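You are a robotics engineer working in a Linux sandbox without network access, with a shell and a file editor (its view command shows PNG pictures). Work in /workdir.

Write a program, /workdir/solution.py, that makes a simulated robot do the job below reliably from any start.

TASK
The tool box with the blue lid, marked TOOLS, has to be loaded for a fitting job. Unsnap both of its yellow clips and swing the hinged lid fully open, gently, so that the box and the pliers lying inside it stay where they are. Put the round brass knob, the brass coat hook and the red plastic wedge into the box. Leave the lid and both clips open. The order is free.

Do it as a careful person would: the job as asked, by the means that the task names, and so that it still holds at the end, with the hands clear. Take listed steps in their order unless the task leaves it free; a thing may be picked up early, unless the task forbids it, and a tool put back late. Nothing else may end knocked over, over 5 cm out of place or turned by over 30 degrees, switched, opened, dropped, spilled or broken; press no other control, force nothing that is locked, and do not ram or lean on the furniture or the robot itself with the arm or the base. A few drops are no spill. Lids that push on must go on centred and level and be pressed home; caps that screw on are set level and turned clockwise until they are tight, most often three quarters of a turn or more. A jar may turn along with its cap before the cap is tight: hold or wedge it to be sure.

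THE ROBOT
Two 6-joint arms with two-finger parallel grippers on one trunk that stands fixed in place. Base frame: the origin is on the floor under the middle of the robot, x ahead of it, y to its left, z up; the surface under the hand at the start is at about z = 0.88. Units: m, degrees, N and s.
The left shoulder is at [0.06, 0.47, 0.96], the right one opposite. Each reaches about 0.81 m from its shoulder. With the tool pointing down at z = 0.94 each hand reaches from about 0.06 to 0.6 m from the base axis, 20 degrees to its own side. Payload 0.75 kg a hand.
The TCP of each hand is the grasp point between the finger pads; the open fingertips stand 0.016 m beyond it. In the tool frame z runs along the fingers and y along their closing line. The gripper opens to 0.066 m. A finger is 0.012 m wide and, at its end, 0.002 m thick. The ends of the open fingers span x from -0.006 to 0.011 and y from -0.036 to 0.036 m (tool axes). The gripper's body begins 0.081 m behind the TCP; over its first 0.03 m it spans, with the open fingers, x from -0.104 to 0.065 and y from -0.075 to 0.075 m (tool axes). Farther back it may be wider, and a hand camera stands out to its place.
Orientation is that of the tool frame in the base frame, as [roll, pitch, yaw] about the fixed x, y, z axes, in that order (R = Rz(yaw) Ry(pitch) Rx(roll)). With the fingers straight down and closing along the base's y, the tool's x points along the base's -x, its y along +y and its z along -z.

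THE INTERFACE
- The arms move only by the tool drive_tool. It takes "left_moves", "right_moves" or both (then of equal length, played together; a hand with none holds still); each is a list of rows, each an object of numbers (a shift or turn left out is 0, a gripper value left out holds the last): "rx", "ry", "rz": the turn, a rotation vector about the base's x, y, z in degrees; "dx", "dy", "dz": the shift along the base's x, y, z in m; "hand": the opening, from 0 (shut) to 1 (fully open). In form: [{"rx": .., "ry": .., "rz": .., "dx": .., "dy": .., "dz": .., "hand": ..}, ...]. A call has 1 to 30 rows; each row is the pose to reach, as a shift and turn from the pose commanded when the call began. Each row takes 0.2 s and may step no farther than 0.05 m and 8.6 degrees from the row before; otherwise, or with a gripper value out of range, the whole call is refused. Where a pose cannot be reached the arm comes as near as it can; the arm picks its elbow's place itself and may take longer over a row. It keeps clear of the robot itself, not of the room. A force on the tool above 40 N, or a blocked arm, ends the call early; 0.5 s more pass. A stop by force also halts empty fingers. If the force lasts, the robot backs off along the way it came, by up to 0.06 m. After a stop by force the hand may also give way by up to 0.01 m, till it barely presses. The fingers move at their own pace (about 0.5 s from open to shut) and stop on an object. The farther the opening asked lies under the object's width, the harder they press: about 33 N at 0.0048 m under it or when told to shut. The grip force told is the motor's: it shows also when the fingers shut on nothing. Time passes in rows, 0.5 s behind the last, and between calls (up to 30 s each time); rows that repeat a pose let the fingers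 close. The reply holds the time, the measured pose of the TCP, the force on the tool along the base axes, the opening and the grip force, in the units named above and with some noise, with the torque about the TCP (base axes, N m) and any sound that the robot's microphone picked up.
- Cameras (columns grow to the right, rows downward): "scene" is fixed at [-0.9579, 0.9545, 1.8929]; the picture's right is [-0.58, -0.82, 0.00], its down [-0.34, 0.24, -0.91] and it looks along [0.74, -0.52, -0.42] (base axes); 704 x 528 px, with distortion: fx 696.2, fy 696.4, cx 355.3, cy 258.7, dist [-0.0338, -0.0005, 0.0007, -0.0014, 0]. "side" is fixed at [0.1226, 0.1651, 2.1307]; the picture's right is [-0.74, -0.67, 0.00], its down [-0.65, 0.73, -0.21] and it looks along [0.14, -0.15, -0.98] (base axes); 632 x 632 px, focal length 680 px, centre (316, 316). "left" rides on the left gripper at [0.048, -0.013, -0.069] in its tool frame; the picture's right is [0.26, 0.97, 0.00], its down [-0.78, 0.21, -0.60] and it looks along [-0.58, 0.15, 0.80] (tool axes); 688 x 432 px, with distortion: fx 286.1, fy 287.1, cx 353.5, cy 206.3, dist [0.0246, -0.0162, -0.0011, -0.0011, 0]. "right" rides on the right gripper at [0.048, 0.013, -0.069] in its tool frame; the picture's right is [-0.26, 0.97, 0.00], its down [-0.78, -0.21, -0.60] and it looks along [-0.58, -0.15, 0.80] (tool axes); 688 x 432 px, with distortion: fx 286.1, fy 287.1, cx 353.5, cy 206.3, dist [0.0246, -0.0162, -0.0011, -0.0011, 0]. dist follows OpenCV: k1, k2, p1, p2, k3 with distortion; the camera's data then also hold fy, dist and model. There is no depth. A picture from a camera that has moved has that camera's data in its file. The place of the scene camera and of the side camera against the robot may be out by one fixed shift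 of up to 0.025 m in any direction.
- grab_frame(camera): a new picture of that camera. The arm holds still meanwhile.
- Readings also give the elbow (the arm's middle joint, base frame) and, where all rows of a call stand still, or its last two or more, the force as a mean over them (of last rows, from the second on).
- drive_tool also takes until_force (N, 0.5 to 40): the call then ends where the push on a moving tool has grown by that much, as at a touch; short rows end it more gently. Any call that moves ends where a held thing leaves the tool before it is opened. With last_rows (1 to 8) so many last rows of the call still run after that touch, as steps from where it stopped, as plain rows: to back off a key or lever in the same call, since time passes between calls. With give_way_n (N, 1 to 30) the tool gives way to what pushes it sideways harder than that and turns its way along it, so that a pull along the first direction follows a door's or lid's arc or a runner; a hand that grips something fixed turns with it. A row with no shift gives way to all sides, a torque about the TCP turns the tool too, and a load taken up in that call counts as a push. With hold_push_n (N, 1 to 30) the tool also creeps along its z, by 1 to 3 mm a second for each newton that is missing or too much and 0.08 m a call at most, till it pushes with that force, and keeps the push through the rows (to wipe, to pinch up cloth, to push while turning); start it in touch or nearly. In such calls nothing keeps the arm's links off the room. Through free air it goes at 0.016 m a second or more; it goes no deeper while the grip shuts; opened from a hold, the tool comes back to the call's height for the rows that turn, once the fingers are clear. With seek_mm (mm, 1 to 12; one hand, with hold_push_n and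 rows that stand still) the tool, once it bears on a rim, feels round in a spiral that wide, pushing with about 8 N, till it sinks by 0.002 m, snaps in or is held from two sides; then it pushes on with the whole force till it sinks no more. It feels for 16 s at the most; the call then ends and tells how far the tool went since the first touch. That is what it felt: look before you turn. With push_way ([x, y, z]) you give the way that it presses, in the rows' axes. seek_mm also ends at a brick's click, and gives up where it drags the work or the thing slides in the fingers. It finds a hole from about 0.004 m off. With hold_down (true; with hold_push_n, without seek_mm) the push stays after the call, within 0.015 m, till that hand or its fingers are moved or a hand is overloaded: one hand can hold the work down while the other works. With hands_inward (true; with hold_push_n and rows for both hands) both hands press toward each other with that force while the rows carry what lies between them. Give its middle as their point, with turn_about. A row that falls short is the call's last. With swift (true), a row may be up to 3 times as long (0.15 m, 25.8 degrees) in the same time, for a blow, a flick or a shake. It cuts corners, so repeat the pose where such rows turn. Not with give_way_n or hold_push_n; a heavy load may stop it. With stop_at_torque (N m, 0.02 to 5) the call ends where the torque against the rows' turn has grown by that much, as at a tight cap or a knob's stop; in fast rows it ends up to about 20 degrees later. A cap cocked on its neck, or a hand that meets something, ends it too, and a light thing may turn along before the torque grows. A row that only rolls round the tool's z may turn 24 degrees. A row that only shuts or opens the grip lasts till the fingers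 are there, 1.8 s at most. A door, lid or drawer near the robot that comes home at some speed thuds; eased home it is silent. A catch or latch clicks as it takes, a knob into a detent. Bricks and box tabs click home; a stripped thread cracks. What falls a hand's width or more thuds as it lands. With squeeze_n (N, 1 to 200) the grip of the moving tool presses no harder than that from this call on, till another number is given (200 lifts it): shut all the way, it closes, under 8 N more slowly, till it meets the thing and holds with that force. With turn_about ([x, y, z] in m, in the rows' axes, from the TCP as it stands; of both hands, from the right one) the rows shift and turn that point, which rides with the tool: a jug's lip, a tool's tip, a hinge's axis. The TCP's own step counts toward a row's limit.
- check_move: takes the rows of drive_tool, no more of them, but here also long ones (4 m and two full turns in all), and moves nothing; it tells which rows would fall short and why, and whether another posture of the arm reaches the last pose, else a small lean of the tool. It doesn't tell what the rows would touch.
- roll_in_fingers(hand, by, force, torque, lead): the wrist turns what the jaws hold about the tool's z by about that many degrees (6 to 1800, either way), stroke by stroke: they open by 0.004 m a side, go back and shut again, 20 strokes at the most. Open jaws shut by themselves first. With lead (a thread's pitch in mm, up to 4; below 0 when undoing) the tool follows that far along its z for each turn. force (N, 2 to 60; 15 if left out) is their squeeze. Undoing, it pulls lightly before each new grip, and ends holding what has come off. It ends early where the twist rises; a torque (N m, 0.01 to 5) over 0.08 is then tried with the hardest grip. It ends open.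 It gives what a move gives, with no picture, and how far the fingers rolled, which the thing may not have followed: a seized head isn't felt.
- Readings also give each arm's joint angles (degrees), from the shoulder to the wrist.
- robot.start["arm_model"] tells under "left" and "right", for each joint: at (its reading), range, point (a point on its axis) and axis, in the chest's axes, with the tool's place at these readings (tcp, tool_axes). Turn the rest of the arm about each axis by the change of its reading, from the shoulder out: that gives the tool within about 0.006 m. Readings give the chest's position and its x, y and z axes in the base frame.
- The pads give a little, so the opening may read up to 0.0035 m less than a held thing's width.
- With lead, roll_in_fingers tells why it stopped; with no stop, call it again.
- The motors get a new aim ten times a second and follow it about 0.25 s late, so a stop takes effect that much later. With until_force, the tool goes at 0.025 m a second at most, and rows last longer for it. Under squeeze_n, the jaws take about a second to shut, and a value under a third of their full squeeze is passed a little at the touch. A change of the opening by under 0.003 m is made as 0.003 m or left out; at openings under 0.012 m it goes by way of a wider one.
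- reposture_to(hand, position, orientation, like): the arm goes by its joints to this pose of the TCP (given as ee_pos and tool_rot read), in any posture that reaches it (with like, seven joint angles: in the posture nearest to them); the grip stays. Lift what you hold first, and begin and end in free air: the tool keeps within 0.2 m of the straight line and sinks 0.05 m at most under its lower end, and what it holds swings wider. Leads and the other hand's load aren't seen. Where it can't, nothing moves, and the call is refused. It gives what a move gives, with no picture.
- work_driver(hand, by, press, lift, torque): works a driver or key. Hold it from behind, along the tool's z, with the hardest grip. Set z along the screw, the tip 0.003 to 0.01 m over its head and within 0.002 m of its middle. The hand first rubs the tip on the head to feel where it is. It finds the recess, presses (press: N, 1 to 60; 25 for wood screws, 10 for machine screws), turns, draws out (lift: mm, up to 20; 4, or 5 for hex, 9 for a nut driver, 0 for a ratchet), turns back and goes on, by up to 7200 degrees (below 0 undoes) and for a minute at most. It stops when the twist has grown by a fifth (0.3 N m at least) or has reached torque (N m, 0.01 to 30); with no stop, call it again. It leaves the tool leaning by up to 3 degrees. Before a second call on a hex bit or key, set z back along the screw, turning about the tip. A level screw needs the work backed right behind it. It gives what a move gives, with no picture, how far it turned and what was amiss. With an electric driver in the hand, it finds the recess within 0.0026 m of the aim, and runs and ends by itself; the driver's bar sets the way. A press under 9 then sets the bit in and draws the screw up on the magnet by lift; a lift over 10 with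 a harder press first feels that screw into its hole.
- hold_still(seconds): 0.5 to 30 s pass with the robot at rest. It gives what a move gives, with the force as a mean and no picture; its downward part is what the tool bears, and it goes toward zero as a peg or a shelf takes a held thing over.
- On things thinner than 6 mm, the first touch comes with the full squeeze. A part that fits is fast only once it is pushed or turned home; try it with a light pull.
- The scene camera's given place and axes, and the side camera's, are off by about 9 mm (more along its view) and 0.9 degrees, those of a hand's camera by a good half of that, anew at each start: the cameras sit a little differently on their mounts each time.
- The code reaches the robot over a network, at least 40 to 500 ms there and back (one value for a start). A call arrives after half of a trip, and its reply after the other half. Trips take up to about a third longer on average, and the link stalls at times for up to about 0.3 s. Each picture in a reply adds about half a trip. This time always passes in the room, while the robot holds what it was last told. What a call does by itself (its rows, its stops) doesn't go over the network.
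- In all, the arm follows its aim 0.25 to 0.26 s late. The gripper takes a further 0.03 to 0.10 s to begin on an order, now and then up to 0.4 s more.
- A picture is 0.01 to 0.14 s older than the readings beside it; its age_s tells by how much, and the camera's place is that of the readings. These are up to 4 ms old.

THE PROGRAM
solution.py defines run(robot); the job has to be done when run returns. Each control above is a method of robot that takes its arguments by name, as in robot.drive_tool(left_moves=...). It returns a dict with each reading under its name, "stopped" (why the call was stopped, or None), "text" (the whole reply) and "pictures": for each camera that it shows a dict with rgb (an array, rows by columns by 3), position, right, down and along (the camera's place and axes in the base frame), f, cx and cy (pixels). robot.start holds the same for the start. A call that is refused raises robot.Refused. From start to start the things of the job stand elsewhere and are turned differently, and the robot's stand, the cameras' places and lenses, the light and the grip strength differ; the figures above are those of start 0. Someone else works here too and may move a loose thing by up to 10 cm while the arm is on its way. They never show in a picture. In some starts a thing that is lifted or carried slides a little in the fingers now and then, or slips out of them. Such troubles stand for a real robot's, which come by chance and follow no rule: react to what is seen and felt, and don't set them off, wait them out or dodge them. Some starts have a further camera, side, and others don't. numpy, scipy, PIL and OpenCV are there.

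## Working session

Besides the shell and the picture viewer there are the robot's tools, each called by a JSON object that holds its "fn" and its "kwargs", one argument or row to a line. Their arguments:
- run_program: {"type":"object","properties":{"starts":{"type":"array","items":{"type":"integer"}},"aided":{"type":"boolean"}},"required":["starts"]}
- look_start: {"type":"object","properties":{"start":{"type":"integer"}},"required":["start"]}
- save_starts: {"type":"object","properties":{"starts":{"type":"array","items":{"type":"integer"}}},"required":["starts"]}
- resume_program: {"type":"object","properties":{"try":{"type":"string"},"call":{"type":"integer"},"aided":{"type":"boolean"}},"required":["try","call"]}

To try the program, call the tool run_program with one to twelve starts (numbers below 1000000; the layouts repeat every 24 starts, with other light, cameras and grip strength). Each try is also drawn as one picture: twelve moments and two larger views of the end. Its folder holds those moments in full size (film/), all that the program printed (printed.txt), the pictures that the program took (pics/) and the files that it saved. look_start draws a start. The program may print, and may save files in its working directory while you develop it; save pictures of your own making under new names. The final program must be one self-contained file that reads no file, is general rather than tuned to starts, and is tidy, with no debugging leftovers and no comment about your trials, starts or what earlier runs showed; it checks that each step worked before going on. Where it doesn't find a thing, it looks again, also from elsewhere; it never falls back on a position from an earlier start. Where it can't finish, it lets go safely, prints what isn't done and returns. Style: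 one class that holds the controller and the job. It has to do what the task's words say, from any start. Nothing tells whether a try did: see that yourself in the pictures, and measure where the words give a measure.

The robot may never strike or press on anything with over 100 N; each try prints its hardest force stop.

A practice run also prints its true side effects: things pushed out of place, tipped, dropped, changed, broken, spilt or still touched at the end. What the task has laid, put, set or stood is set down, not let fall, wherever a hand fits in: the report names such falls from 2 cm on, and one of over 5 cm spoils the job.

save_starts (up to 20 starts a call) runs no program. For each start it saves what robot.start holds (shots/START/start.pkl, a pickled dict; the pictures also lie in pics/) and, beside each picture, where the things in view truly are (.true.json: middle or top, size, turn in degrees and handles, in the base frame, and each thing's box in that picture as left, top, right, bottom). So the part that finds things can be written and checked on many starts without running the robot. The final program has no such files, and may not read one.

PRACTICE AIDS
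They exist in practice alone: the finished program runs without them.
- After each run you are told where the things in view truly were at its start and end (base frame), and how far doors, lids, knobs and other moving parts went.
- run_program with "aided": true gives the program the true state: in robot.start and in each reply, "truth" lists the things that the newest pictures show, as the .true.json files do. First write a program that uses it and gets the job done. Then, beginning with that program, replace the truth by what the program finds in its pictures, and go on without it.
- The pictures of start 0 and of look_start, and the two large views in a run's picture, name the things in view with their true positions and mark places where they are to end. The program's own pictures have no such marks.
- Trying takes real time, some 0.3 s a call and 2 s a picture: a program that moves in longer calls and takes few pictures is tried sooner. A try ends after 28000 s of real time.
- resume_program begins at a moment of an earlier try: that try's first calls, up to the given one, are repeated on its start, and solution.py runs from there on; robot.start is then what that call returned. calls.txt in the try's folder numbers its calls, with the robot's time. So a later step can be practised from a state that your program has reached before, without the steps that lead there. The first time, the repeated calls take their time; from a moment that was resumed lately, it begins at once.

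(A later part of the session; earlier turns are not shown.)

View /workdir/m1213.png

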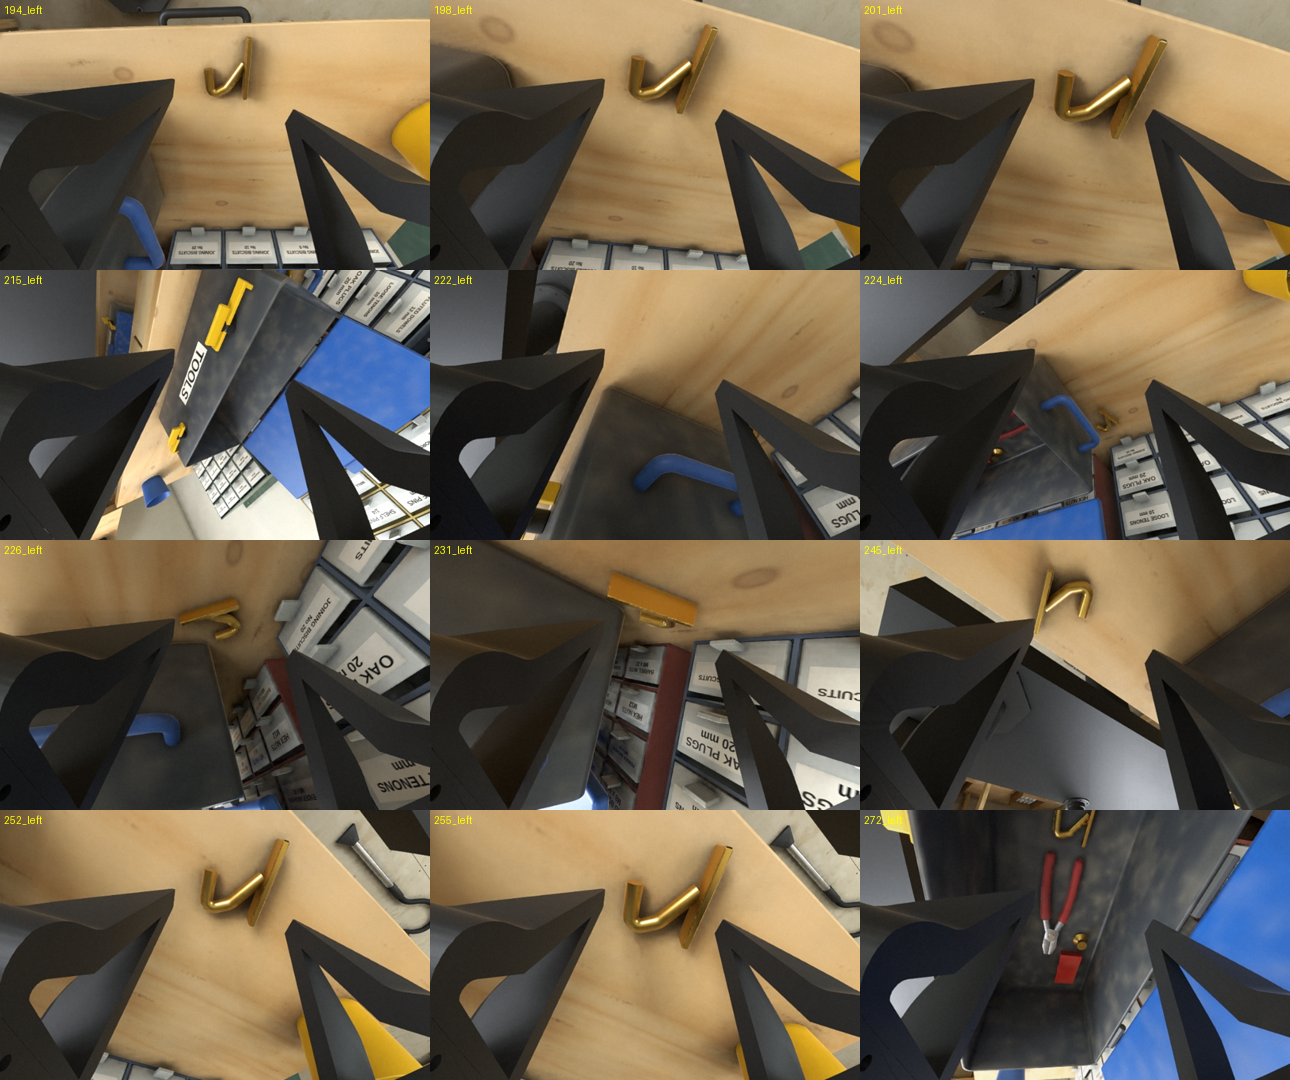

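{"fn": "run_program", "kwargs": {
  "starts": [1225,1226,1228,1230,1234,1235,1236,1238,1240,1243,1245,1247]
}}

```text
start 1225: the program ran to its end; ended at 314 s after 162 calls; force stops 0; side effects: none; picture: runs/045_start1225/film.png
truly, at the start (base frame, m): tool box left latch middle [0.291, 0.061, 1.006], turned to 0.0 degrees (shut 0.0, open 90.0); tool box right latch middle [0.291, -0.179, 1.006], turned to 0.0 degrees (shut 0.0, open 90.0); tool box lid middle [0.408, -0.059, 1.048], turned to -0.0 degrees (shut 0.0, open 100.0); cabinet knob middle [0.382, -0.343, 0.892], turned -174.0 degrees; tool box middle [0.41, -0.059, 0.96], turned -90.0 degrees; coat hook middle [0.308, 0.238, 0.887], turned -34.0 degrees; levelling wedge middle [0.373, -0.516, 0.887], turned 119.0 degrees; screw cup middle [0.37, 0.501, 0.92], turned -90.0 degrees; parts cup middle [0.37, -0.66, 0.92], turned -90.0 degrees; tiny wire connector drawer middle [0.667, 0.474, 1.202], slid to 0.0 (shut 0.0, open 0.111); tiny metric fluted dowel drawer middle [0.667, 0.474, 1.1], slid to 0.0 (shut 0.0, open 0.111); large angle bracket drawer middle [0.667, -0.482, 1.1], slid to 0.0 (shut 0.0, open 0.111); small wire connector drawer middle [0.667, 0.378, 1.202], slid to 0.0 (shut 0.0, open 0.111); small angle bracket drawer middle [0.667, -0.386, 1.1], slid to 0.0 (shut 0.0, open 0.111); small metric fluted dowel drawer middle [0.667, 0.378, 1.1], slid to 0.0 (shut 0.0, open 0.111); tiny door bumper drawer middle [0.667, 0.474, 1.268], slid to 0.0 (shut 0.0, open 0.111)
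truly, at the end (base frame, m): tool box left latch middle [0.289, 0.065, 1.0], turned to 90.0 degrees (shut 0.0, open 90.0); tool box right latch middle [0.289, -0.187, 1.0], turned to 90.0 degrees (shut 0.0, open 90.0); tool box lid middle [0.538, -0.06, 1.143], turned to 100.0 degrees (shut 0.0, open 100.0); cabinet knob middle [0.389, 0.064, 0.897], turned -160.0 degrees; tool box middle [0.408, -0.06, 0.96], turned -90.0 degrees; coat hook middle [0.451, 0.073, 0.892], turned 62.0 degrees; levelling wedge middle [0.447, -0.182, 0.892], turned 61.0 degrees; pliers middle [0.4, -0.061, 0.893], turned -90.0 degrees; screw cup middle [0.37, 0.501, 0.92], turned -90.0 degrees; parts cup middle [0.37, -0.66, 0.92], turned -90.0 degrees; large angle bracket drawer middle [0.667, -0.482, 1.1], slid to 0.0 (shut 0.0, open 0.111); small angle bracket drawer middle [0.667, -0.386, 1.1], slid to 0.0 (shut 0.0, open 0.111); tiny wire connector drawer middle [0.667, 0.474, 1.202], slid to 0.0 (shut 0.0, open 0.111); tiny metric fluted dowel drawer middle [0.667, 0.474, 1.1], slid to 0.0 (shut 0.0, open 0.111); large metric wall anchor drawer middle [0.667, -0.482, 1.034], slid to -0.0 (shut 0.0, open 0.111); tiny bed bolt middle [0.617, -0.253, 1.092], turned 86.0 degrees
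truly, parts that move: tool box left latch turns from 0 (shut) to 90 (open) degrees: 0 at the start, 0 to 90 on the way, 90 at the end; tool box right latch turns from 0 (shut) to 90 (open) degrees: 0 at the start, 0 to 90 on the way, 90 at the end; tool box lid turns from 0 (shut) to 100 (open) degrees: -0 at the start, -0 to 100 on the way, 100 at the end; tiny wire connector drawer slides from 0 (shut) to 111 (open) mm: 0 at the start, 0 to 0 on the way, 0 at the end; tiny metric fluted dowel drawer slides from 0 (shut) to 111 (open) mm: 0 at the start, 0 to 0 on the way, 0 at the end; large angle bracket drawer slides from 0 (shut) to 111 (open) mm: 0 at the start, 0 to 0 on the way, 0 at the end; small wire connector drawer slides from 0 (shut) to 111 (open) mm: 0 at the start, 0 to 0 on the way, 0 at the end; small angle bracket drawer slides from 0 (shut) to 111 (open) mm: 0 at the start, 0 to 0 on the way, 0 at the end
The box is open and loaded.

start 1226: the program ran to its end; ended at 326 s after 173 calls; force stops 0; side effects: none; picture: runs/045_start1226/film.png
truly, at the start (base frame, m): tool box left latch middle [0.291, -0.003, 1.006], turned to 0.0 degrees (shut 0.0, open 90.0); tool box right latch middle [0.291, -0.243, 1.006], turned to 0.0 degrees (shut 0.0, open 90.0); tool box lid middle [0.408, -0.123, 1.048], turned to -0.0 degrees (shut 0.0, open 100.0); cabinet knob middle [0.431, -0.408, 0.892], turned -166.0 degrees; tool box middle [0.41, -0.123, 0.96], turned -90.0 degrees; coat hook middle [0.4, 0.314, 0.887], turned 138.0 degrees; levelling wedge middle [0.514, -0.553, 0.887], turned -16.0 degrees; screw cup middle [0.37, 0.437, 0.92], turned -90.0 degrees; parts cup middle [0.37, -0.61, 0.92], turned -90.0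 degrees; small wire connector drawer middle [0.667, 0.428, 1.202], slid to 0.0 (shut 0.0, open 0.111); tiny wire connector drawer middle [0.667, 0.524, 1.202], slid to 0.0 (shut 0.0, open 0.111); large angle bracket drawer middle [0.667, -0.432, 1.1], slid to 0.0 (shut 0.0, open 0.111); small metric fluted dowel drawer middle [0.667, 0.428, 1.1], slid to 0.0 (shut 0.0, open 0.111); tiny metric fluted dowel drawer middle [0.667, 0.524, 1.1], slid to 0.0 (shut 0.0, open 0.111); small metric wire connector drawer middle [0.667, -0.528, 1.1], slid to 0.0 (shut 0.0, open 0.111); small door bumper drawer middle [0.667, 0.428, 1.268], slid to -0.0 (shut 0.0, open 0.111)
truly, at the end (base frame, m): tool box left latch middle [0.29, 0.001, 1.0], turned to 90.0 degrees (shut 0.0, open 90.0); tool box right latch middle [0.291, -0.251, 1.0], turned to 90.0 degrees (shut 0.0, open 90.0); tool box lid middle [0.54, -0.124, 1.143], turned to 100.0 degrees (shut 0.0, open 100.0); cabinet knob middle [0.394, 0.002, 0.897], turned -139.0 degrees; tool box middle [0.409, -0.124, 0.96], turned -90.0 degrees; coat hook middle [0.459, -0.001, 0.892], turned 65.0 degrees; levelling wedge middle [0.451, -0.252, 0.892], turned -54.0 degrees; pliers middle [0.402, -0.125, 0.893], turned -90.0 degrees; screw cup middle [0.37, 0.437, 0.92], turned -90.0 degrees; parts cup middle [0.37, -0.61, 0.92], turned -90.0 degrees; large angle bracket drawer middle [0.667, -0.432, 1.1], slid to 0.0 (shut 0.0, open 0.111); small metric wire connector drawer middle [0.667, -0.528, 1.1], slid to 0.0 (shut 0.0, open 0.111); small wire connector drawer middle [0.667, 0.428, 1.202], slid to 0.0 (shut 0.0, open 0.111); tiny wire connector drawer middle [0.667, 0.524, 1.202], slid to 0.0 (shut 0.0, open 0.111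); small metric fluted dowel drawer middle [0.667, 0.428, 1.1], slid to 0.0 (shut 0.0, open 0.111); tiny metric fluted dowel drawer middle [0.667, 0.524, 1.1], slid to 0.0 (shut 0.0, open 0.111)
truly, parts that move: tool box left latch turns from 0 (shut) to 90 (open) degrees: 0 at the start, 0 to 90 on the way, 90 at the end; tool box right latch turns from 0 (shut) to 90 (open) degrees: 0 at the start, 0 to 90 on the way, 90 at the end; tool box lid turns from 0 (shut) to 100 (open) degrees: -0 at the start, -0 to 100 on the way, 100 at the end; small wire connector drawer slides from 0 (shut) to 111 (open) mm: 0 at the start, 0 to 0 on the way, 0 at the end; tiny wire connector drawer slides from 0 (shut) to 111 (open) mm: 0 at the start, 0 to 0 on the way, 0 at the end; large angle bracket drawer slides from 0 (shut) to 111 (open) mm: 0 at the start, 0 to 0 on the way, 0 at the end; small metric fluted dowel drawer slides from 0 (shut) to 111 (open) mm: 0 at the start, 0 to 0 on the way, 0 at the end; tiny metric fluted dowel drawer slides from 0 (shut) to 111 (open) mm: 0 at the start, 0 to 0 on the way, 0 at the end
The box is open and loaded.

start 1228: the program ran to its end; ended at 291 s after 163 calls; force stops 0; side effects: none; picture: runs/045_start1228/film.png
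truly, at the start (base frame, m): tool box left latch middle [0.291, 0.193, 1.006], turned to 0.0 degrees (shut 0.0, open 90.0); tool box right latch middle [0.291, -0.047, 1.006], turned to 0.0 degrees (shut 0.0, open 90.0); tool box lid middle [0.408, 0.073, 1.048], turned to -0.0 degrees (shut 0.0, open 100.0); cabinet knob middle [0.358, -0.26, 0.892], turned 35.0 degrees; tool box middle [0.41, 0.073, 0.96], turned -90.0 degrees; coat hook middle [0.331, 0.36, 0.887], turned -178.0 degrees; levelling wedge middle [0.443, -0.337, 0.887], turned 179.0 degrees; parts cup middle [0.37, -0.56, 0.92], turned -90.0 degrees; screw cup middle [0.37, 0.633, 0.92], turned -90.0 degrees; large angle bracket middle [0.635, -0.365, 1.102], turned 9.0 degrees; small wire connector drawer middle [0.667, 0.478, 1.202], slid to 0.0 (shut 0.0, open 0.111); small metric fluted dowel drawer middle [0.667, 0.478, 1.1], slid to 0.0 (shut 0.0, open 0.111); small metric wire connector drawer middle [0.667, -0.478, 1.1], slid to 0.0 (shut 0.0, open 0.111); medium wire connector drawer middle [0.667, 0.382, 1.202], slid to 0.0 (shut 0.0, open 0.111); medium metric fluted dowel drawer middle [0.667, 0.382, 1.1], slid to -0.0 (shut 0.0, open 0.111); large angle bracket drawer middle [0.667, -0.382, 1.1], slid to 0.0 (shut 0.0, open 0.111)
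truly, at the end (base frame, m): tool box left latch middle [0.291, 0.199, 1.0], turned to 90.0 degrees (shut 0.0, open 90.0); tool box right latch middle [0.292, -0.053, 1.0], turned to 90.0 degrees (shut 0.0, open 90.0); tool box lid middle [0.541, 0.073, 1.143], turned to 100.0 degrees (shut 0.0, open 100.0); cabinet knob middle [0.466, 0.036, 0.897], turned 128.0 degrees; tool box middle [0.41, 0.073, 0.96], turned -90.0 degrees; coat hook middle [0.448, 0.207, 0.892], turned -127.0 degrees; levelling wedge middle [0.46, -0.032, 0.892], turned 79.0 degrees; pliers middle [0.403, 0.072, 0.893], turned -90.0 degrees; parts cup middle [0.37, -0.56, 0.92], turned -90.0 degrees; screw cup middle [0.37, 0.633, 0.92], turned -90.0 degrees; large angle bracket middle [0.635, -0.365, 1.102], turned 9.0 degrees; small wire connector drawer middle [0.667, 0.478, 1.202], slid to 0.0 (shut 0.0, open 0.111); small metric fluted dowel drawer middle [0.667, 0.478, 1.1], slid to 0.0 (shut 0.0, open 0.111); small metric wire connector drawer middle [0.667, -0.478, 1.1], slid to 0.0 (shut 0.0, open 0.111); medium wire connector drawer middle [0.667, 0.382, 1.202], slid to 0.0 (shut 0.0, open 0.111); medium metric fluted dowel drawer middle [0.667, 0.382, 1.1], slid to -0.0 (shut 0.0, open 0.111)
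truly, parts that move: tool box left latch turns from 0 (shut) to 90 (open) degrees: 0 at the start, 0 to 90 on the way, 90 at the end; tool box right latch turns from 0 (shut) to 90 (open) degrees: 0 at the start, 0 to 90 on the way, 90 at the end; tool box lid turns from 0 (shut) to 100 (open) degrees: -0 at the start, -0 to 100 on the way, 100 at the end; small wire connector drawer slides from 0 (shut) to 111 (open) mm: 0 at the start, 0 to 0 on the way, 0 at the end; small metric fluted dowel drawer slides from 0 (shut) to 111 (open) mm: 0 at the start, 0 to 0 on the way, 0 at the end; small metric wire connector drawer slides from 0 (shut) to 111 (open) mm: 0 at the start, 0 to 0 on the way, 0 at the end; medium wire connector drawer slides from 0 (shut) to 111 (open) mm: 0 at the start, 0 to 0 on the way, 0 at the end; medium metric fluted dowel drawer slides from 0 (shut) to 111 (open) mm: -0 at the start, -0 to -0 on the way, -0 at the end
The box is open and loaded.

start 1230: the program ran to its end; ended at 313 s after 166 calls; force stops 0; side effects: none; picture: runs/045_start1230/film.png
truly, at the start (base frame, m): tool box left latch middle [0.291, 0.063, 1.006], turned to 0.0 degrees (shut 0.0, open 90.0); tool box right latch middle [0.291, -0.177, 1.006], turned to 0.0 degrees (shut 0.0, open 90.0); tool box lid middle [0.408, -0.057, 1.048], turned to -0.0 degrees (shut 0.0, open 100.0); cabinet knob middle [0.35, -0.367, 0.892], turned 28.0 degrees; tool box middle [0.41, -0.057, 0.96], turned -90.0 degrees; coat hook middle [0.327, 0.283, 0.887], turned 98.0 degrees; levelling wedge middle [0.45, -0.431, 0.887], turned 102.0 degrees; screw cup middle [0.37, 0.503, 0.92], turned -90.0 degrees; parts cup middle [0.37, -0.56,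 0.92], turned -90.0 degrees; large angle bracket middle [0.635, -0.365, 1.102], turned 9.0 degrees; small wire connector drawer middle [0.667, 0.478, 1.202], slid to 0.0 (shut 0.0, open 0.111); small metric fluted dowel drawer middle [0.667, 0.478, 1.1], slid to 0.0 (shut 0.0, open 0.111); small metric wire connector drawer middle [0.667, -0.478, 1.1], slid to 0.0 (shut 0.0, open 0.111); medium wire connector drawer middle [0.667, 0.382, 1.202], slid to 0.0 (shut 0.0, open 0.111); tiny wire connector drawer middle [0.667, 0.574, 1.202], slid to 0.0 (shut 0.0, open 0.111); large angle bracket drawer middle [0.667, -0.382, 1.1], slid to 0.0 (shut 0.0, open 0.111)
truly, at the end (base frame, m): tool box left latch middle [0.29, 0.07, 1.0], turned to 90.0 degrees (shut 0.0, open 90.0); tool box right latch middle [0.291, -0.183, 1.0], turned to 90.0 degrees (shut 0.0, open 90.0); tool box lid middle [0.54, -0.056, 1.143], turned to 100.0 degrees (shut 0.0, open 100.0); cabinet knob middle [0.392, 0.066, 0.897], turned 24.0 degrees; tool box middle [0.41, -0.056, 0.96], turned -90.0 degrees; coat hook middle [0.453, 0.066, 0.892], turned -122.0 degrees; levelling wedge middle [0.449, -0.178, 0.892], turned 63.0 degrees; pliers middle [0.402, -0.057, 0.893], turned -90.0 degrees; screw cup middle [0.37, 0.503, 0.92], turned -90.0 degrees; parts cup middle [0.37, -0.56, 0.92], turned -90.0 degrees; large angle bracket middle [0.635, -0.365, 1.102], turned 9.0 degrees; small metric wire connector drawer middle [0.667, -0.478, 1.1], slid to 0.0 (shut 0.0, open 0.111); small wire connector drawer middle [0.667, 0.478, 1.202], slid to 0.0 (shut 0.0, open 0.111); small metric fluted dowel drawer middle [0.667, 0.478, 1.1], slid to 0.0 (shut 0.0, open 0.111); large angle bracket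 drawer middle [0.667, -0.382, 1.1], slid to 0.0 (shut 0.0, open 0.111); medium wire connector drawer middle [0.667, 0.382, 1.202], slid to 0.0 (shut 0.0, open 0.111)
truly, parts that move: tool box left latch turns from 0 (shut) to 90 (open) degrees: 0 at the start, 0 to 90 on the way, 90 at the end; tool box right latch turns from 0 (shut) to 90 (open) degrees: 0 at the start, 0 to 90 on the way, 90 at the end; tool box lid turns from 0 (shut) to 100 (open) degrees: -0 at the start, -0 to 100 on the way, 100 at the end; small wire connector drawer slides from 0 (shut) to 111 (open) mm: 0 at the start, 0 to 0 on the way, 0 at the end; small metric fluted dowel drawer slides from 0 (shut) to 111 (open) mm: 0 at the start, 0 to 0 on the way, 0 at the end; small metric wire connector drawer slides from 0 (shut) to 111 (open) mm: 0 at the start, 0 to 0 on the way, 0 at the end; medium wire connector drawer slides from 0 (shut) to 111 (open) mm: 0 at the start, 0 to 0 on the way, 0 at the end; tiny wire connector drawer slides from 0 (shut) to 111 (open) mm: 0 at the start, 0 to 0 on the way, 0 at the end
The box is open and loaded.

start 1234: the program ran to its end; ended at 363 s after 186 calls; force stops 0; side effects: none; picture: runs/045_start1234/film.png
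truly, at the start (base frame, m): tool box left latch middle [0.386, -0.08, 1.006], turned to 0.0 degrees (shut 0.0, open 90.0); tool box right latch middle [0.386, -0.32, 1.006], turned to 0.0 degrees (shut 0.0, open 90.0); tool box lid middle [0.503, -0.2, 1.048], turned to -0.0 degrees (shut 0.0, open 100.0); cabinet knob middle [0.441, -0.534, 0.892], turned -91.0 degrees; tool box middle [0.505, -0.2, 0.96], turned -90.0 degrees; coat hook middle [0.351, 0.111, 0.887], turned 25.0 degrees; levelling wedge middle [0.592, -0.609, 0.887], turned 78.0 degrees; screw cup middle [0.465, 0.36, 0.92], turned -90.0 degrees; parts cup middle [0.42, -0.76, 0.92], turned -90.0 degrees; small angle bracket drawer middle [0.717, -0.486, 1.1], slid to 0.0 (shut 0.0, open 0.111); tiny wire connector drawer middle [0.717, 0.374, 1.202], slid to 0.0 (shut 0.0, open 0.111); tiny metric fluted dowel drawer middle [0.717, 0.374, 1.1], slid to 0.0 (shut 0.0, open 0.111); small metric wall anchor drawer middle [0.717, -0.486, 1.034], slid to -0.0 (shut 0.0, open 0.111); large angle bracket drawer middle [0.717, -0.582, 1.1], slid to 0.0 (shut 0.0, open 0.111); large inch fluted dowel drawer middle [0.717, -0.344, 1.202], slid to -0.0 (shut 0.0, open 0.111); tiny bed bolt drawer middle [0.717, -0.344, 1.1], slid to -0.0 (shut 0.0, open 0.111)
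truly, at the end (base frame, m): tool box left latch middle [0.386, -0.074, 1.0], turned to 90.0 degrees (shut 0.0, open 90.0); tool box right latch middle [0.386, -0.326, 1.0], turned to 90.0 degrees (shut 0.0, open 90.0); tool box lid middle [0.617, -0.2, 1.146], turned to 90.4 degrees (shut 0.0, open 100.0); cabinet knob middle [0.559, -0.239, 0.897], turned -100.0 degrees; tool box middle [0.505, -0.2, 0.96], turned -90.0 degrees; coat hook middle [0.503, -0.065, 0.892], turned 91.0 degrees; levelling wedge middle [0.546, -0.32, 0.892], turned 62.0 degrees; pliers middle [0.497, -0.201, 0.893], turned -90.0 degrees; screw cup middle [0.465, 0.36, 0.92], turned -90.0 degrees; parts cup middle [0.42, -0.76, 0.92], turned -90.0 degrees; small angle bracket drawer middle [0.717, -0.486, 1.1], slid to 0.0 (shut 0.0, open 0.111); small metric wall anchor drawer middle [0.717, -0.486, 1.034], slid to -0.0 (shut 0.0, open 0.111); large angle bracket drawer middle [0.717, -0.582, 1.1], slid to 0.0 (shut 0.0, open 0.111); tiny wire connector drawer middle [0.717, 0.374, 1.202], slid to 0.0 (shut 0.0, open 0.111); tiny metric fluted dowel drawer middle [0.717, 0.374, 1.1], slid to 0.0 (shut 0.0, open 0.111); large inch fluted dowel drawer middle [0.717, -0.344, 1.202], slid to -0.0 (shut 0.0, open 0.111)
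truly, parts that move: tool box left latch turns from 0 (shut) to 90 (open) degrees: 0 at the start, 0 to 90 on the way, 90 at the end; tool box right latch turns from 0 (shut) to 90 (open) degrees: 0 at the start, 0 to 90 on the way, 90 at the end; tool box lid turns from 0 (shut) to 100 (open) degrees: -0 at the start, -0 to 90.4 on the way, 90.4 at the end; small angle bracket drawer slides from 0 (shut) to 111 (open) mm: 0 at the start, 0 to 0 on the way, 0 at the end; tiny wire connector drawer slides from 0 (shut) to 111 (open) mm: 0 at the start, 0 to 0 on the way, 0 at the end; tiny metric fluted dowel drawer slides from 0 (shut) to 111 (open) mm: 0 at the start, 0 to 0 on the way, 0 at the end; small metric wall anchor drawer slides from 0 (shut) to 111 (open) mm: -0 at the start, -0 to -0 on the way, -0 at the end; large angle bracket drawer slides from 0 (shut) to 111 (open) mm: 0 at the start, 0 to 0 on the way, 0 at the end
The box is open and loaded.

start 1235: the program ran to its end; ended at 281 s after 164 calls; force stops 0; side effects: none; picture: runs/045_start1235/film.png
truly, at the start (base frame, m): tool box left latch middle [0.291, 0.021, 1.006], turned to 0.0 degrees (shut 0.0, open 90.0); tool box right latch middle [0.291, -0.219, 1.006], turned to 0.0 degrees (shut 0.0, open 90.0); tool box lid middle [0.408, -0.099, 1.048], turned to -0.0 degrees (shut 0.0, open 100.0); cabinet knob middle [0.281, -0.378, 0.892], turned -134.0 degrees; tool box middle [0.41, -0.099, 0.96], turned -90.0 degrees; coat hook middle [0.323, 0.25, 0.887], turned 140.0 degrees; levelling wedge middle [0.338, -0.505, 0.887], turned 7.0 degrees; screw cup middle [0.37, 0.461, 0.92], turned -90.0 degrees; parts cup middle [0.37, -0.61, 0.92], turned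 -90.0 degrees; small loose tenon middle [0.64, 0.411, 1.024], turned -176.0 degrees; small wire connector drawer middle [0.667, 0.428, 1.202], slid to 0.0 (shut 0.0, open 0.111); small metric fluted dowel drawer middle [0.667, 0.428, 1.1], slid to 0.0 (shut 0.0, open 0.111); tiny wire connector drawer middle [0.667, 0.524, 1.202], slid to 0.0 (shut 0.0, open 0.111); large angle bracket drawer middle [0.667, -0.432, 1.1], slid to 0.0 (shut 0.0, open 0.111); tiny metric fluted dowel drawer middle [0.667, 0.524, 1.1], slid to 0.0 (shut 0.0, open 0.111); small metric wire connector drawer middle [0.667, -0.528, 1.1], slid to 0.0 (shut 0.0, open 0.111)
truly, at the end (base frame, m): tool box left latch middle [0.291, 0.028, 1.0], turned to 90.0 degrees (shut 0.0, open 90.0); tool box right latch middle [0.29, -0.224, 1.0], turned to 90.0 degrees (shut 0.0, open 90.0); tool box lid middle [0.54, -0.099, 1.143], turned to 100.0 degrees (shut 0.0, open 100.0); cabinet knob middle [0.399, 0.036, 0.897], turned -70.0 degrees; tool box middle [0.409, -0.099, 0.96], turned -90.0 degrees; coat hook middle [0.446, 0.036, 0.892], turned 136.0 degrees; levelling wedge middle [0.451, -0.222, 0.892], turned -51.0 degrees; pliers middle [0.402, -0.1, 0.893], turned -90.0 degrees; screw cup middle [0.37, 0.461, 0.92], turned -90.0 degrees; parts cup middle [0.37, -0.61, 0.92], turned -90.0 degrees; large angle bracket drawer middle [0.667, -0.432, 1.1], slid to 0.0 (shut 0.0, open 0.111); small metric wire connector drawer middle [0.667, -0.528, 1.1], slid to 0.0 (shut 0.0, open 0.111); small loose tenon middle [0.64, 0.411, 1.024], turned -176.0 degrees; small wire connector drawer middle [0.667, 0.428, 1.202], slid to 0.0 (shut 0.0, open 0.111); large metric wall anchor drawer middle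 [0.667, -0.432, 1.034], slid to -0.0 (shut 0.0, open 0.111); tiny wire connector drawer middle [0.667, 0.524, 1.202], slid to 0.0 (shut 0.0, open 0.111)
truly, parts that move: tool box left latch turns from 0 (shut) to 90 (open) degrees: 0 at the start, 0 to 90 on the way, 90 at the end; tool box right latch turns from 0 (shut) to 90 (open) degrees: 0 at the start, 0 to 90 on the way, 90 at the end; tool box lid turns from 0 (shut) to 100 (open) degrees: -0 at the start, -0 to 100 on the way, 100 at the end; small wire connector drawer slides from 0 (shut) to 111 (open) mm: 0 at the start, 0 to 0 on the way, 0 at the end; small metric fluted dowel drawer slides from 0 (shut) to 111 (open) mm: 0 at the start, 0 to 0 on the way, 0 at the end; tiny wire connector drawer slides from 0 (shut) to 111 (open) mm: 0 at the start, 0 to 0 on the way, 0 at the end; large angle bracket drawer slides from 0 (shut) to 111 (open) mm: 0 at the start, 0 to 0 on the way, 0 at the end; tiny metric fluted dowel drawer slides from 0 (shut) to 111 (open) mm: 0 at the start, 0 to 0 on the way, 0 at the end
The box is open and loaded.

start 1236: the program ran to its end; ended at 246 s after 133 calls; force stops 1, the hardest at 40 N; side effects: hook is still touched; picture: runs/045_start1236/film.png
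truly, at the start (base frame, m): tool box left latch middle [0.291, -0.004, 1.006], turned to 0.0 degrees (shut 0.0, open 90.0); tool box right latch middle [0.291, -0.244, 1.006], turned to 0.0 degrees (shut 0.0, open 90.0); tool box lid middle [0.408, -0.124, 1.048], turned to -0.0 degrees (shut 0.0, open 100.0); cabinet knob middle [0.31, -0.404, 0.892], turned -6.0 degrees; tool box middle [0.41, -0.124, 0.96], turned -90.0 degrees; coat hook middle [0.422, 0.301, 0.887], turned 81.0 degrees; levelling wedge middle [0.396, -0.486, 0.887], turned 26.0 degrees; screw cup middle [0.37, 0.436, 0.92], turned -90.0 degrees; parts cup middle [0.37, -0.61, 0.92], turned -90.0 degrees; small wire connector drawer middle [0.667, 0.428, 1.202], slid to 0.0 (shut 0.0, open 0.111); large angle bracket drawer middle [0.667, -0.432, 1.1], slid to 0.0 (shut 0.0, open 0.111); tiny wire connector drawer middle [0.667, 0.524, 1.202], slid to 0.0 (shut 0.0, open 0.111); small metric fluted dowel drawer middle [0.667, 0.428, 1.1], slid to 0.0 (shut 0.0, open 0.111); small metric wire connector drawer middle [0.667, -0.528, 1.1], slid to 0.0 (shut 0.0, open 0.111); tiny metric fluted dowel drawer middle [0.667, 0.524, 1.1], slid to 0.0 (shut 0.0, open 0.111); small door bumper drawer middle [0.667, 0.428, 1.268], slid to -0.0 (shut 0.0, open 0.111)
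truly, at the end (base frame, m): tool box left latch middle [0.287, 0.002, 1.0], turned to 90.0 degrees (shut 0.0, open 90.0); tool box right latch middle [0.287, -0.25, 1.0], turned to 90.0 degrees (shut 0.0, open 90.0); tool box lid middle [0.536, -0.124, 1.143], turned to 99.8 degrees (shut 0.0, open 100.0); cabinet knob middle [0.31, -0.404, 0.892], turned -6.0 degrees; tool box middle [0.406, -0.124, 0.96], turned -90.0 degrees; coat hook middle [0.416, 0.001, 0.92], turned 72.0 degrees; levelling wedge middle [0.396, -0.486, 0.887], turned 26.0 degrees; pliers middle [0.398, -0.125, 0.893], turned -90.0 degrees; medium barrel nut drawer middle [0.667, -0.002, 0.902], slid to 0.0 (shut 0.0, open 0.111); medium metric hex nut drawer middle [0.667, -0.002, 0.968], slid to 0.0 (shut 0.0, open 0.111); small barrel nut drawer middle [0.667, -0.098, 0.902], slid to 0.0 (shut 0.0, open 0.111); small metric hex nut drawer middle [0.667, -0.098, 0.968], slid to 0.0 (shut 0.0, open 0.111); large barrel nut drawer middle [0.667, 0.094, 0.902], slid to 0.0 (shut 0.0, open 0.111); medium metric fender washer drawer middle [0.667, -0.002, 1.034], slid to 0.0 (shut 0.0, open 0.111); large metric hex nut drawer middle [0.667, 0.094, 0.968], slid to 0.0 (shut 0.0, open 0.111); small metric fender washer drawer middle [0.667, -0.098, 1.034], slid to 0.0 (shut 0.0, open 0.111)
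truly, parts that move: tool box left latch turns from 0 (shut) to 90 (open) degrees: 0 at the start, 0 to 90 on the way, 90 at the end; tool box right latch turns from 0 (shut) to 90 (open) degrees: 0 at the start, 0 to 90 on the way, 90 at the end; tool box lid turns from 0 (shut) to 100 (open) degrees: -0 at the start, -0 to 99.8 on the way, 99.8 at the end; small wire connector drawer slides from 0 (shut) to 111 (open) mm: 0 at the start, 0 to 0 on the way, 0 at the end; large angle bracket drawer slides from 0 (shut) to 111 (open) mm: 0 at the start, 0 to 0 on the way, 0 at the end; tiny wire connector drawer slides from 0 (shut) to 111 (open) mm: 0 at the start, 0 to 0 on the way, 0 at the end; small metric fluted dowel drawer slides from 0 (shut) to 111 (open) mm: 0 at the start, 0 to 0 on the way, 0 at the end; small metric wire connector drawer slides from 0 (shut) to 111 (open) mm: 0 at the start, 0 to 0 on the way, 0 at the end
Trying again, as a move was stopped in row 10 (left hand): the force on the tool passed its limit at 40 N (the readings are from after the stop); the commanded pose is now the measured one.
Trouble with the coat hook: the left arm has no free way.
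Trouble with the coat hook: the left arm has no free way.
Trouble with the coat hook: the left arm has no free way.
Trouble with the coat hook: the left arm has no free way.
Trouble with the wedge: the left arm has no free way.
Trouble with the wedge: the left arm has no free way.
Trouble with the wedge: the left arm has no free way.
Trouble with the wedge: the left arm has no free way.
Trouble with the knob: the left arm has no free way.
Trouble with the knob: the left arm has no free way.
Trouble with the knob: the left arm has no free way.
Trouble with the knob: the left arm has no free way.
Trouble with the left arm: the left arm has no free way.
Trouble with the left arm: the left arm has no free way.
Trouble with the left arm: the left arm has no free way.
Trouble with the left arm: the left arm has no free way.
Trouble with the right arm: the left arm has no free way.
Trouble with the right arm: the left arm has no free way.
Trouble with the right arm: the left arm has no free way.
Trouble with the right arm: the left arm has no free way.
Not done: the wedge, the coat hook, the knob.

start 1238: the program ran to its end; ended at 311 s after 160 calls; force stops 0; side effects: none; picture: runs/045_start1238/film.png
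truly, at the start (base frame, m): tool box left latch middle [0.291, 0.059, 1.006], turned to 0.0 degrees (shut 0.0, open 90.0); tool box right latch middle [0.291, -0.181, 1.006], turned to 0.0 degrees (shut 0.0, open 90.0); tool box lid middle [0.408, -0.061, 1.048], turned to -0.0 degrees (shut 0.0, open 100.0); cabinet knob middle [0.327, -0.348, 0.892], turned 36.0 degrees; tool box middle [0.41, -0.061, 0.96], turned -90.0 degrees; coat hook middle [0.416, 0.363, 0.887], turned 57.0 degrees; levelling wedge middle [0.426, -0.391, 0.887], turned 136.0 degrees; screw cup middle [0.37, 0.499, 0.92], turned -90.0 degrees; parts cup middle [0.37, -0.56, 0.92], turned -90.0 degrees; large angle bracket middle [0.635, -0.365, 1.102], turned 9.0 degrees; large angle bracket middle [0.633, -0.401, 1.102], turned -172.0 degrees; small wire connector drawer middle [0.667, 0.478, 1.202], slid to 0.0 (shut 0.0, open 0.111); small metric wire connector drawer middle [0.667, -0.478, 1.1], slid to 0.0 (shut 0.0, open 0.111); small metric fluted dowel drawer middle [0.667, 0.478, 1.1], slid to 0.0 (shut 0.0, open 0.111); medium wire connector drawer middle [0.667, 0.382, 1.202], slid to 0.0 (shut 0.0, open 0.111); large angle bracket drawer middle [0.667, -0.382, 1.1], slid to 0.0 (shut 0.0, open 0.111)
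truly, at the end (base frame, m): tool box left latch middle [0.289, 0.064, 1.0], turned to 90.0 degrees (shut 0.0, open 90.0); tool box right latch middle [0.289, -0.188, 1.0], turned to 90.0 degrees (shut 0.0, open 90.0); tool box lid middle [0.539, -0.061, 1.143], turned to 100.0 degrees (shut 0.0, open 100.0); cabinet knob middle [0.375, 0.058, 0.897], turned 52.0 degrees; tool box middle [0.408, -0.062, 0.96], turned -90.0 degrees; coat hook middle [0.444, 0.067, 0.892], turned 61.0 degrees; levelling wedge middle [0.458, -0.189, 0.892], turned -87.0 degrees; pliers middle [0.4, -0.063, 0.893], turned -90.0 degrees; screw cup middle [0.37, 0.499, 0.92], turned -90.0 degrees; parts cup middle [0.37, -0.56, 0.92], turned -90.0 degrees; large angle bracket middle [0.635, -0.365, 1.102], turned 9.0 degrees; large angle bracket middle [0.633, -0.401, 1.102], turned -172.0 degrees; small metric wire connector drawer middle [0.667, -0.478, 1.1], slid to 0.0 (shut 0.0, open 0.111); large angle bracket drawer middle [0.667, -0.382, 1.1], slid to 0.0 (shut 0.0, open 0.111); small wire connector drawer middle [0.667, 0.478, 1.202], slid to 0.0 (shut 0.0, open 0.111); large metric wire connector drawer middle [0.667, -0.574, 1.1], slid to 0.0 (shut 0.0, open 0.111)
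truly, parts that move: tool box left latch turns from 0 (shut) to 90 (open) degrees: 0 at the start, 0 to 90 on the way, 90 at the end; tool box right latch turns from 0 (shut) to 90 (open) degrees: 0 at the start, 0 to 90 on the way, 90 at the end; tool box lid turns from 0 (shut) to 100 (open) degrees: -0 at the start, -0 to 100 on the way, 100 at the end; small wire connector drawer slides from 0 (shut) to 111 (open) mm: 0 at the start, 0 to 0 on the way, 0 at the end; small metric wire connector drawer slides from 0 (shut) to 111 (open) mm: 0 at the start, 0 to 0 on the way, 0 at the end; small metric fluted dowel drawer slides from 0 (shut) to 111 (open) mm: 0 at the start, 0 to 0 on the way, 0 at the end; medium wire connector drawer slides from 0 (shut) to 111 (open) mm: 0 at the start, 0 to 0 on the way, 0 at the end; large angle bracket drawer slides from 0 (shut) to 111 (open) mm: 0 at the start, 0 to 0 on the way, 0 at the end
The box is open and loaded.

start 1240: the program ran to its end; ended at 391 s after 185 calls; force stops 0; side effects: none; picture: runs/045_start1240/film.png
truly, at the start (base frame, m): tool box left latch middle [0.291, -0.018, 1.006], turned to 0.0 degrees (shut 0.0, open 90.0); tool box right latch middle [0.291, -0.258, 1.006], turned to 0.0 degrees (shut 0.0, open 90.0); tool box lid middle [0.408, -0.138, 1.048], turned to -0.0 degrees (shut 0.0, open 100.0); cabinet knob middle [0.268, -0.396, 0.892], turned -60.0 degrees; tool box middle [0.41, -0.138, 0.96], turned -90.0 degrees; coat hook middle [0.452, 0.236, 0.887], turned -51.0 degrees; levelling wedge middle [0.536, -0.571, 0.887], turned -173.0 degrees; screw cup middle [0.37, 0.422, 0.92], turned -90.0 degrees; parts cup middle [0.37, -0.61, 0.92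], turned -90.0 degrees; small wire connector drawer middle [0.667, 0.428, 1.202], slid to 0.0 (shut 0.0, open 0.111); tiny wire connector drawer middle [0.667, 0.524, 1.202], slid to 0.0 (shut 0.0, open 0.111); large angle bracket drawer middle [0.667, -0.432, 1.1], slid to 0.0 (shut 0.0, open 0.111); small metric fluted dowel drawer middle [0.667, 0.428, 1.1], slid to 0.0 (shut 0.0, open 0.111); tiny metric fluted dowel drawer middle [0.667, 0.524, 1.1], slid to 0.0 (shut 0.0, open 0.111); small metric wire connector drawer middle [0.667, -0.528, 1.1], slid to 0.0 (shut 0.0, open 0.111); small door bumper drawer middle [0.667, 0.428, 1.268], slid to -0.0 (shut 0.0, open 0.111)
truly, at the end (base frame, m): tool box left latch middle [0.291, -0.014, 1.0], turned to 90.0 degrees (shut 0.0, open 90.0); tool box right latch middle [0.291, -0.266, 1.0], turned to 90.0 degrees (shut 0.0, open 90.0); tool box lid middle [0.54, -0.14, 1.143], turned to 100.0 degrees (shut 0.0, open 100.0); cabinet knob middle [0.406, -0.267, 0.897], turned 112.0 degrees; tool box middle [0.41, -0.14, 0.96], turned -90.0 degrees; coat hook middle [0.455, -0.024, 0.892], turned 63.0 degrees; levelling wedge middle [0.38, -0.011, 0.892], turned -142.0 degrees; pliers middle [0.402, -0.141, 0.893], turned -90.0 degrees; screw cup middle [0.37, 0.422, 0.92], turned -90.0 degrees; parts cup middle [0.37, -0.61, 0.92], turned -90.0 degrees; small wire connector drawer middle [0.667, 0.428, 1.202], slid to 0.0 (shut 0.0, open 0.111); small metric fluted dowel drawer middle [0.667, 0.428, 1.1], slid to 0.0 (shut 0.0, open 0.111); tiny wire connector drawer middle [0.667, 0.524, 1.202], slid to 0.0 (shut 0.0, open 0.111); tiny metric fluted dowel drawer middle [0.667, 0.524, 1.1], slid to 0.0 (shut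 0.0, open 0.111); large angle bracket drawer middle [0.667, -0.432, 1.1], slid to 0.0 (shut 0.0, open 0.111); small metric wire connector drawer middle [0.667, -0.528, 1.1], slid to 0.0 (shut 0.0, open 0.111)
truly, parts that move: tool box left latch turns from 0 (shut) to 90 (open) degrees: 0 at the start, 0 to 90 on the way, 90 at the end; tool box right latch turns from 0 (shut) to 90 (open) degrees: 0 at the start, 0 to 90 on the way, 90 at the end; tool box lid turns from 0 (shut) to 100 (open) degrees: -0 at the start, -0 to 100 on the way, 100 at the end; small wire connector drawer slides from 0 (shut) to 111 (open) mm: 0 at the start, 0 to 0 on the way, 0 at the end; tiny wire connector drawer slides from 0 (shut) to 111 (open) mm: 0 at the start, 0 to 0 on the way, 0 at the end; large angle bracket drawer slides from 0 (shut) to 111 (open) mm: 0 at the start, 0 to 0 on the way, 0 at the end; small metric fluted dowel drawer slides from 0 (shut) to 111 (open) mm: 0 at the start, 0 to 0 on the way, 0 at the end; tiny metric fluted dowel drawer slides from 0 (shut) to 111 (open) mm: 0 at the start, 0 to 0 on the way, 0 at the end
The box is open and loaded.

start 1243: the program ran to its end; ended at 433 s after 195 calls; force stops 0; side effects: none; picture: runs/045_start1243/film.png
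truly, at the start (base frame, m): tool box left latch middle [0.341, -0.003, 1.006], turned to 0.0 degrees (shut 0.0, open 90.0); tool box right latch middle [0.341, -0.243, 1.006], turned to 0.0 degrees (shut 0.0, open 90.0); tool box lid middle [0.458, -0.123, 1.048], turned to -0.0 degrees (shut 0.0, open 100.0); cabinet knob middle [0.35, -0.401, 0.892], turned -140.0 degrees; tool box middle [0.46, -0.123, 0.96], turned -90.0 degrees; coat hook middle [0.451, 0.165, 0.887], turned -173.0 degrees; levelling wedge middle [0.487, -0.467, 0.887], turned -132.0 degrees; screw cup middle [0.42, 0.437, 0.92], turned -90.0 degrees; parts cup middle [0.42, -0.61, 0.92], turned -90.0 degrees; small wire connector drawer middle [0.717, 0.428, 1.202], slid to 0.0 (shut 0.0, open 0.111); small metric fluted dowel drawer middle [0.717, 0.428, 1.1], slid to 0.0 (shut 0.0, open 0.111); tiny wire connector drawer middle [0.717, 0.524, 1.202], slid to 0.0 (shut 0.0, open 0.111); large angle bracket drawer middle [0.717, -0.432, 1.1], slid to 0.0 (shut 0.0, open 0.111); tiny metric fluted dowel drawer middle [0.717, 0.524, 1.1], slid to 0.0 (shut 0.0, open 0.111); small metric wire connector drawer middle [0.717, -0.528, 1.1], slid to 0.0 (shut 0.0, open 0.111); small door bumper drawer middle [0.717, 0.428, 1.268], slid to -0.0 (shut 0.0, open 0.111)
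truly, at the end (base frame, m): tool box left latch middle [0.339, 0.002, 1.0], turned to 90.0 degrees (shut 0.0, open 90.0); tool box right latch middle [0.34, -0.25, 1.0], turned to 90.0 degrees (shut 0.0, open 90.0); tool box lid middle [0.589, -0.124, 1.143], turned to 100.0 degrees (shut 0.0, open 100.0); cabinet knob middle [0.435, -0.247, 0.897], turned 15.0 degrees; tool box middle [0.458, -0.124, 0.96], turned -90.0 degrees; coat hook middle [0.457, 0.005, 0.892], turned -91.0 degrees; levelling wedge middle [0.497, -0.247, 0.892], turned 60.0 degrees; pliers middle [0.451, -0.125, 0.893], turned -90.0 degrees; screw cup middle [0.42, 0.437, 0.92], turned -90.0 degrees; parts cup middle [0.42, -0.61, 0.92], turned -90.0 degrees; large angle bracket drawer middle [0.717, -0.432, 1.1], slid to 0.0 (shut 0.0, open 0.111); small wire connector drawer middle [0.717, 0.428, 1.202], slid to 0.0 (shut 0.0, open 0.111); tiny wire connector drawer middle [0.717, 0.524, 1.202], slid to 0.0 (shut 0.0, open 0.111); small metric wire connector drawer middle [0.717, -0.528, 1.1], slid to 0.0 (shut 0.0, open 0.111); small metric fluted dowel drawer middle [0.717, 0.428, 1.1], slid to 0.0 (shut 0.0, open 0.111); tiny metric fluted dowel drawer middle [0.717, 0.524, 1.1], slid to 0.0 (shut 0.0, open 0.111)
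truly, parts that move: tool box left latch turns from 0 (shut) to 90 (open) degrees: 0 at the start, 0 to 90 on the way, 90 at the end; tool box right latch turns from 0 (shut) to 90 (open) degrees: 0 at the start, 0 to 90 on the way, 90 at the end; tool box lid turns from 0 (shut) to 100 (open) degrees: -0 at the start, -0 to 100 on the way, 100 at the end; small wire connector drawer slides from 0 (shut) to 111 (open) mm: 0 at the start, 0 to 0 on the way, 0 at the end; small metric fluted dowel drawer slides from 0 (shut) to 111 (open) mm: 0 at the start, 0 to 0 on the way, 0 at the end; tiny wire connector drawer slides from 0 (shut) to 111 (open) mm: 0 at the start, 0 to 0 on the way, 0 at the end; large angle bracket drawer slides from 0 (shut) to 111 (open) mm: 0 at the start, 0 to 0 on the way, 0 at the end; tiny metric fluted dowel drawer slides from 0 (shut) to 111 (open) mm: 0 at the start, 0 to 0 on the way, 0 at the end
The box is open and loaded.

start 1245: the program ran to its end; ended at 333 s after 172 calls; force stops 0; side effects: none; picture: runs/045_start1245/film.png
truly, at the start (base frame, m): tool box left latch middle [0.291, 0.217, 1.006], turned to 0.0 degrees (shut 0.0, open 90.0); tool box right latch middle [0.291, -0.023, 1.006], turned to 0.0 degrees (shut 0.0, open 90.0); tool box lid middle [0.408, 0.097, 1.048], turned to -0.0 degrees (shut 0.0, open 100.0); cabinet knob middle [0.41, -0.226, 0.892], turned 78.0 degrees; tool box middle [0.41, 0.097, 0.96], turned -90.0 degrees; coat hook middle [0.363, 0.393, 0.887], turned 177.0 degrees; levelling wedge middle [0.549, -0.295, 0.887], turned -10.0 degrees; parts cup middle [0.37, -0.51, 0.92], turned -90.0 degrees; screw cup middle [0.37, 0.657, 0.92], turned -90.0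 degrees; medium inch hex nut middle [0.622, 0.433, 1.325], turned 94.0 degrees; large angle bracket middle [0.633, -0.351, 1.102], turned -172.0 degrees; large angle bracket middle [0.635, -0.315, 1.102], turned 9.0 degrees; medium wire connector drawer middle [0.667, 0.432, 1.202], slid to 0.0 (shut 0.0, open 0.111); medium metric fluted dowel drawer middle [0.667, 0.432, 1.1], slid to -0.0 (shut 0.0, open 0.111); small metric wire connector drawer middle [0.667, -0.428, 1.1], slid to 0.0 (shut 0.0, open 0.111); large metric wire connector drawer middle [0.667, -0.524, 1.1], slid to 0.0 (shut 0.0, open 0.111)
truly, at the end (base frame, m): tool box left latch middle [0.287, 0.22, 1.0], turned to 90.0 degrees (shut 0.0, open 90.0); tool box right latch middle [0.29, -0.032, 1.0], turned to 90.0 degrees (shut 0.0, open 90.0); tool box lid middle [0.538, 0.097, 1.143], turned to 100.0 degrees (shut 0.0, open 100.0); cabinet knob middle [0.45, -0.019, 0.897], turned 54.0 degrees; tool box middle [0.407, 0.096, 0.96], turned -89.0 degrees; coat hook middle [0.407, 0.233, 0.892], turned -91.0 degrees; levelling wedge middle [0.459, 0.059, 0.892], turned 77.0 degrees; pliers middle [0.4, 0.095, 0.893], turned -89.0 degrees; parts cup middle [0.37, -0.51, 0.92], turned -90.0 degrees; screw cup middle [0.37, 0.657, 0.92], turned -90.0 degrees; large angle bracket middle [0.635, -0.315, 1.102], turned 9.0 degrees; large angle bracket middle [0.633, -0.351, 1.102], turned -172.0 degrees; medium inch hex nut middle [0.622, 0.433, 1.325], turned 94.0 degrees; small metric wire connector drawer middle [0.667, -0.428, 1.1], slid to 0.0 (shut 0.0, open 0.111); medium wire connector drawer middle [0.667, 0.432, 1.202], slid to 0.0 (shut 0.0, open 0.111); medium metric fluted dowel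 drawer middle [0.667, 0.432, 1.1], slid to -0.0 (shut 0.0, open 0.111)
truly, parts that move: tool box left latch turns from 0 (shut) to 90 (open) degrees: 0 at the start, 0 to 90 on the way, 90 at the end; tool box right latch turns from 0 (shut) to 90 (open) degrees: 0 at the start, 0 to 90 on the way, 90 at the end; tool box lid turns from 0 (shut) to 100 (open) degrees: -0 at the start, -0 to 100 on the way, 100 at the end; medium wire connector drawer slides from 0 (shut) to 111 (open) mm: 0 at the start, 0 to 0 on the way, 0 at the end; medium metric fluted dowel drawer slides from 0 (shut) to 111 (open) mm: -0 at the start, -0 to -0 on the way, -0 at the end; small metric wire connector drawer slides from 0 (shut) to 111 (open) mm: 0 at the start, 0 to 0 on the way, 0 at the end; large metric wire connector drawer slides from 0 (shut) to 111 (open) mm: 0 at the start, 0 to 0 on the way, 0 at the end; small wire connector drawer slides from 0 (shut) to 111 (open) mm: 0 at the start, 0 to 0 on the way, 0 at the end
The box is open and loaded.

start 1247: the program ran to its end; ended at 457 s after 227 calls; force stops 0; side effects: none; picture: runs/045_start1247/film.png
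truly, at the start (base frame, m): tool box left latch middle [0.291, 0.203, 1.006], turned to 0.0 degrees (shut 0.0, open 90.0); tool box right latch middle [0.291, -0.037, 1.006], turned to 0.0 degrees (shut 0.0, open 90.0); tool box lid middle [0.408, 0.083, 1.048], turned to -0.0 degrees (shut 0.0, open 100.0); cabinet knob middle [0.326, -0.223, 0.892], turned 89.0 degrees; tool box middle [0.41, 0.083, 0.96], turned -90.0 degrees; coat hook middle [0.313, 0.414, 0.887], turned 87.0 degrees; levelling wedge middle [0.455, -0.371, 0.887], turned 87.0 degrees; parts cup middle [0.37, -0.51, 0.92], turned -90.0 degrees; screw cup middle [0.37, 0.643, 0.92], turned -90.0 degrees; large angle bracket middle [0.635, -0.315, 1.102], turned 9.0 degrees; medium wire connector drawer middle [0.667, 0.432, 1.202], slid to 0.0 (shut 0.0, open 0.111); small metric wire connector drawer middle [0.667, -0.428, 1.1], slid to 0.0 (shut 0.0, open 0.111); medium metric fluted dowel drawer middle [0.667, 0.432, 1.1], slid to -0.0 (shut 0.0, open 0.111); small wire connector drawer middle [0.667, 0.528, 1.202], slid to 0.0 (shut 0.0, open 0.111); large metric wire connector drawer middle [0.667, -0.524, 1.1], slid to 0.0 (shut 0.0, open 0.111); small metric fluted dowel drawer middle [0.667, 0.528, 1.1], slid to 0.0 (shut 0.0, open 0.111)
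truly, at the end (base frame, m): tool box left latch middle [0.289, 0.21, 1.0], turned to 90.0 degrees (shut 0.0, open 90.0); tool box right latch middle [0.288, -0.043, 1.0], turned to 90.0 degrees (shut 0.0, open 90.0); tool box lid middle [0.538, 0.083, 1.143], turned to 100.0 degrees (shut 0.0, open 100.0); cabinet knob middle [0.464, 0.05, 0.897], turned 17.0 degrees; tool box middle [0.408, 0.083, 0.96], turned -90.0 degrees; coat hook middle [0.405, 0.211, 0.892], turned 90.0 degrees; levelling wedge middle [0.457, -0.029, 0.892], turned 86.0 degrees; pliers middle [0.4, 0.082, 0.893], turned -90.0 degrees; parts cup middle [0.37, -0.51, 0.92], turned -90.0 degrees; screw cup middle [0.37, 0.643, 0.92], turned -90.0 degrees; medium wire connector drawer middle [0.667, 0.432, 1.202], slid to 0.0 (shut 0.0, open 0.111); medium metric fluted dowel drawer middle [0.667, 0.432, 1.1], slid to -0.0 (shut 0.0, open 0.111); small wire connector drawer middle [0.667, 0.528, 1.202], slid to 0.0 (shut 0.0, open 0.111); small metric fluted dowel drawer middle [0.667, 0.528, 1.1], slid to 0.0 (shut 0.0, open 0.111); large angle bracket middle [0.635, -0.315, 1.102], turned 9.0 degrees; large metric wire connector drawer middle [0.667, -0.524, 1.1], slid to 0.0 (shut 0.0, open 0.111)
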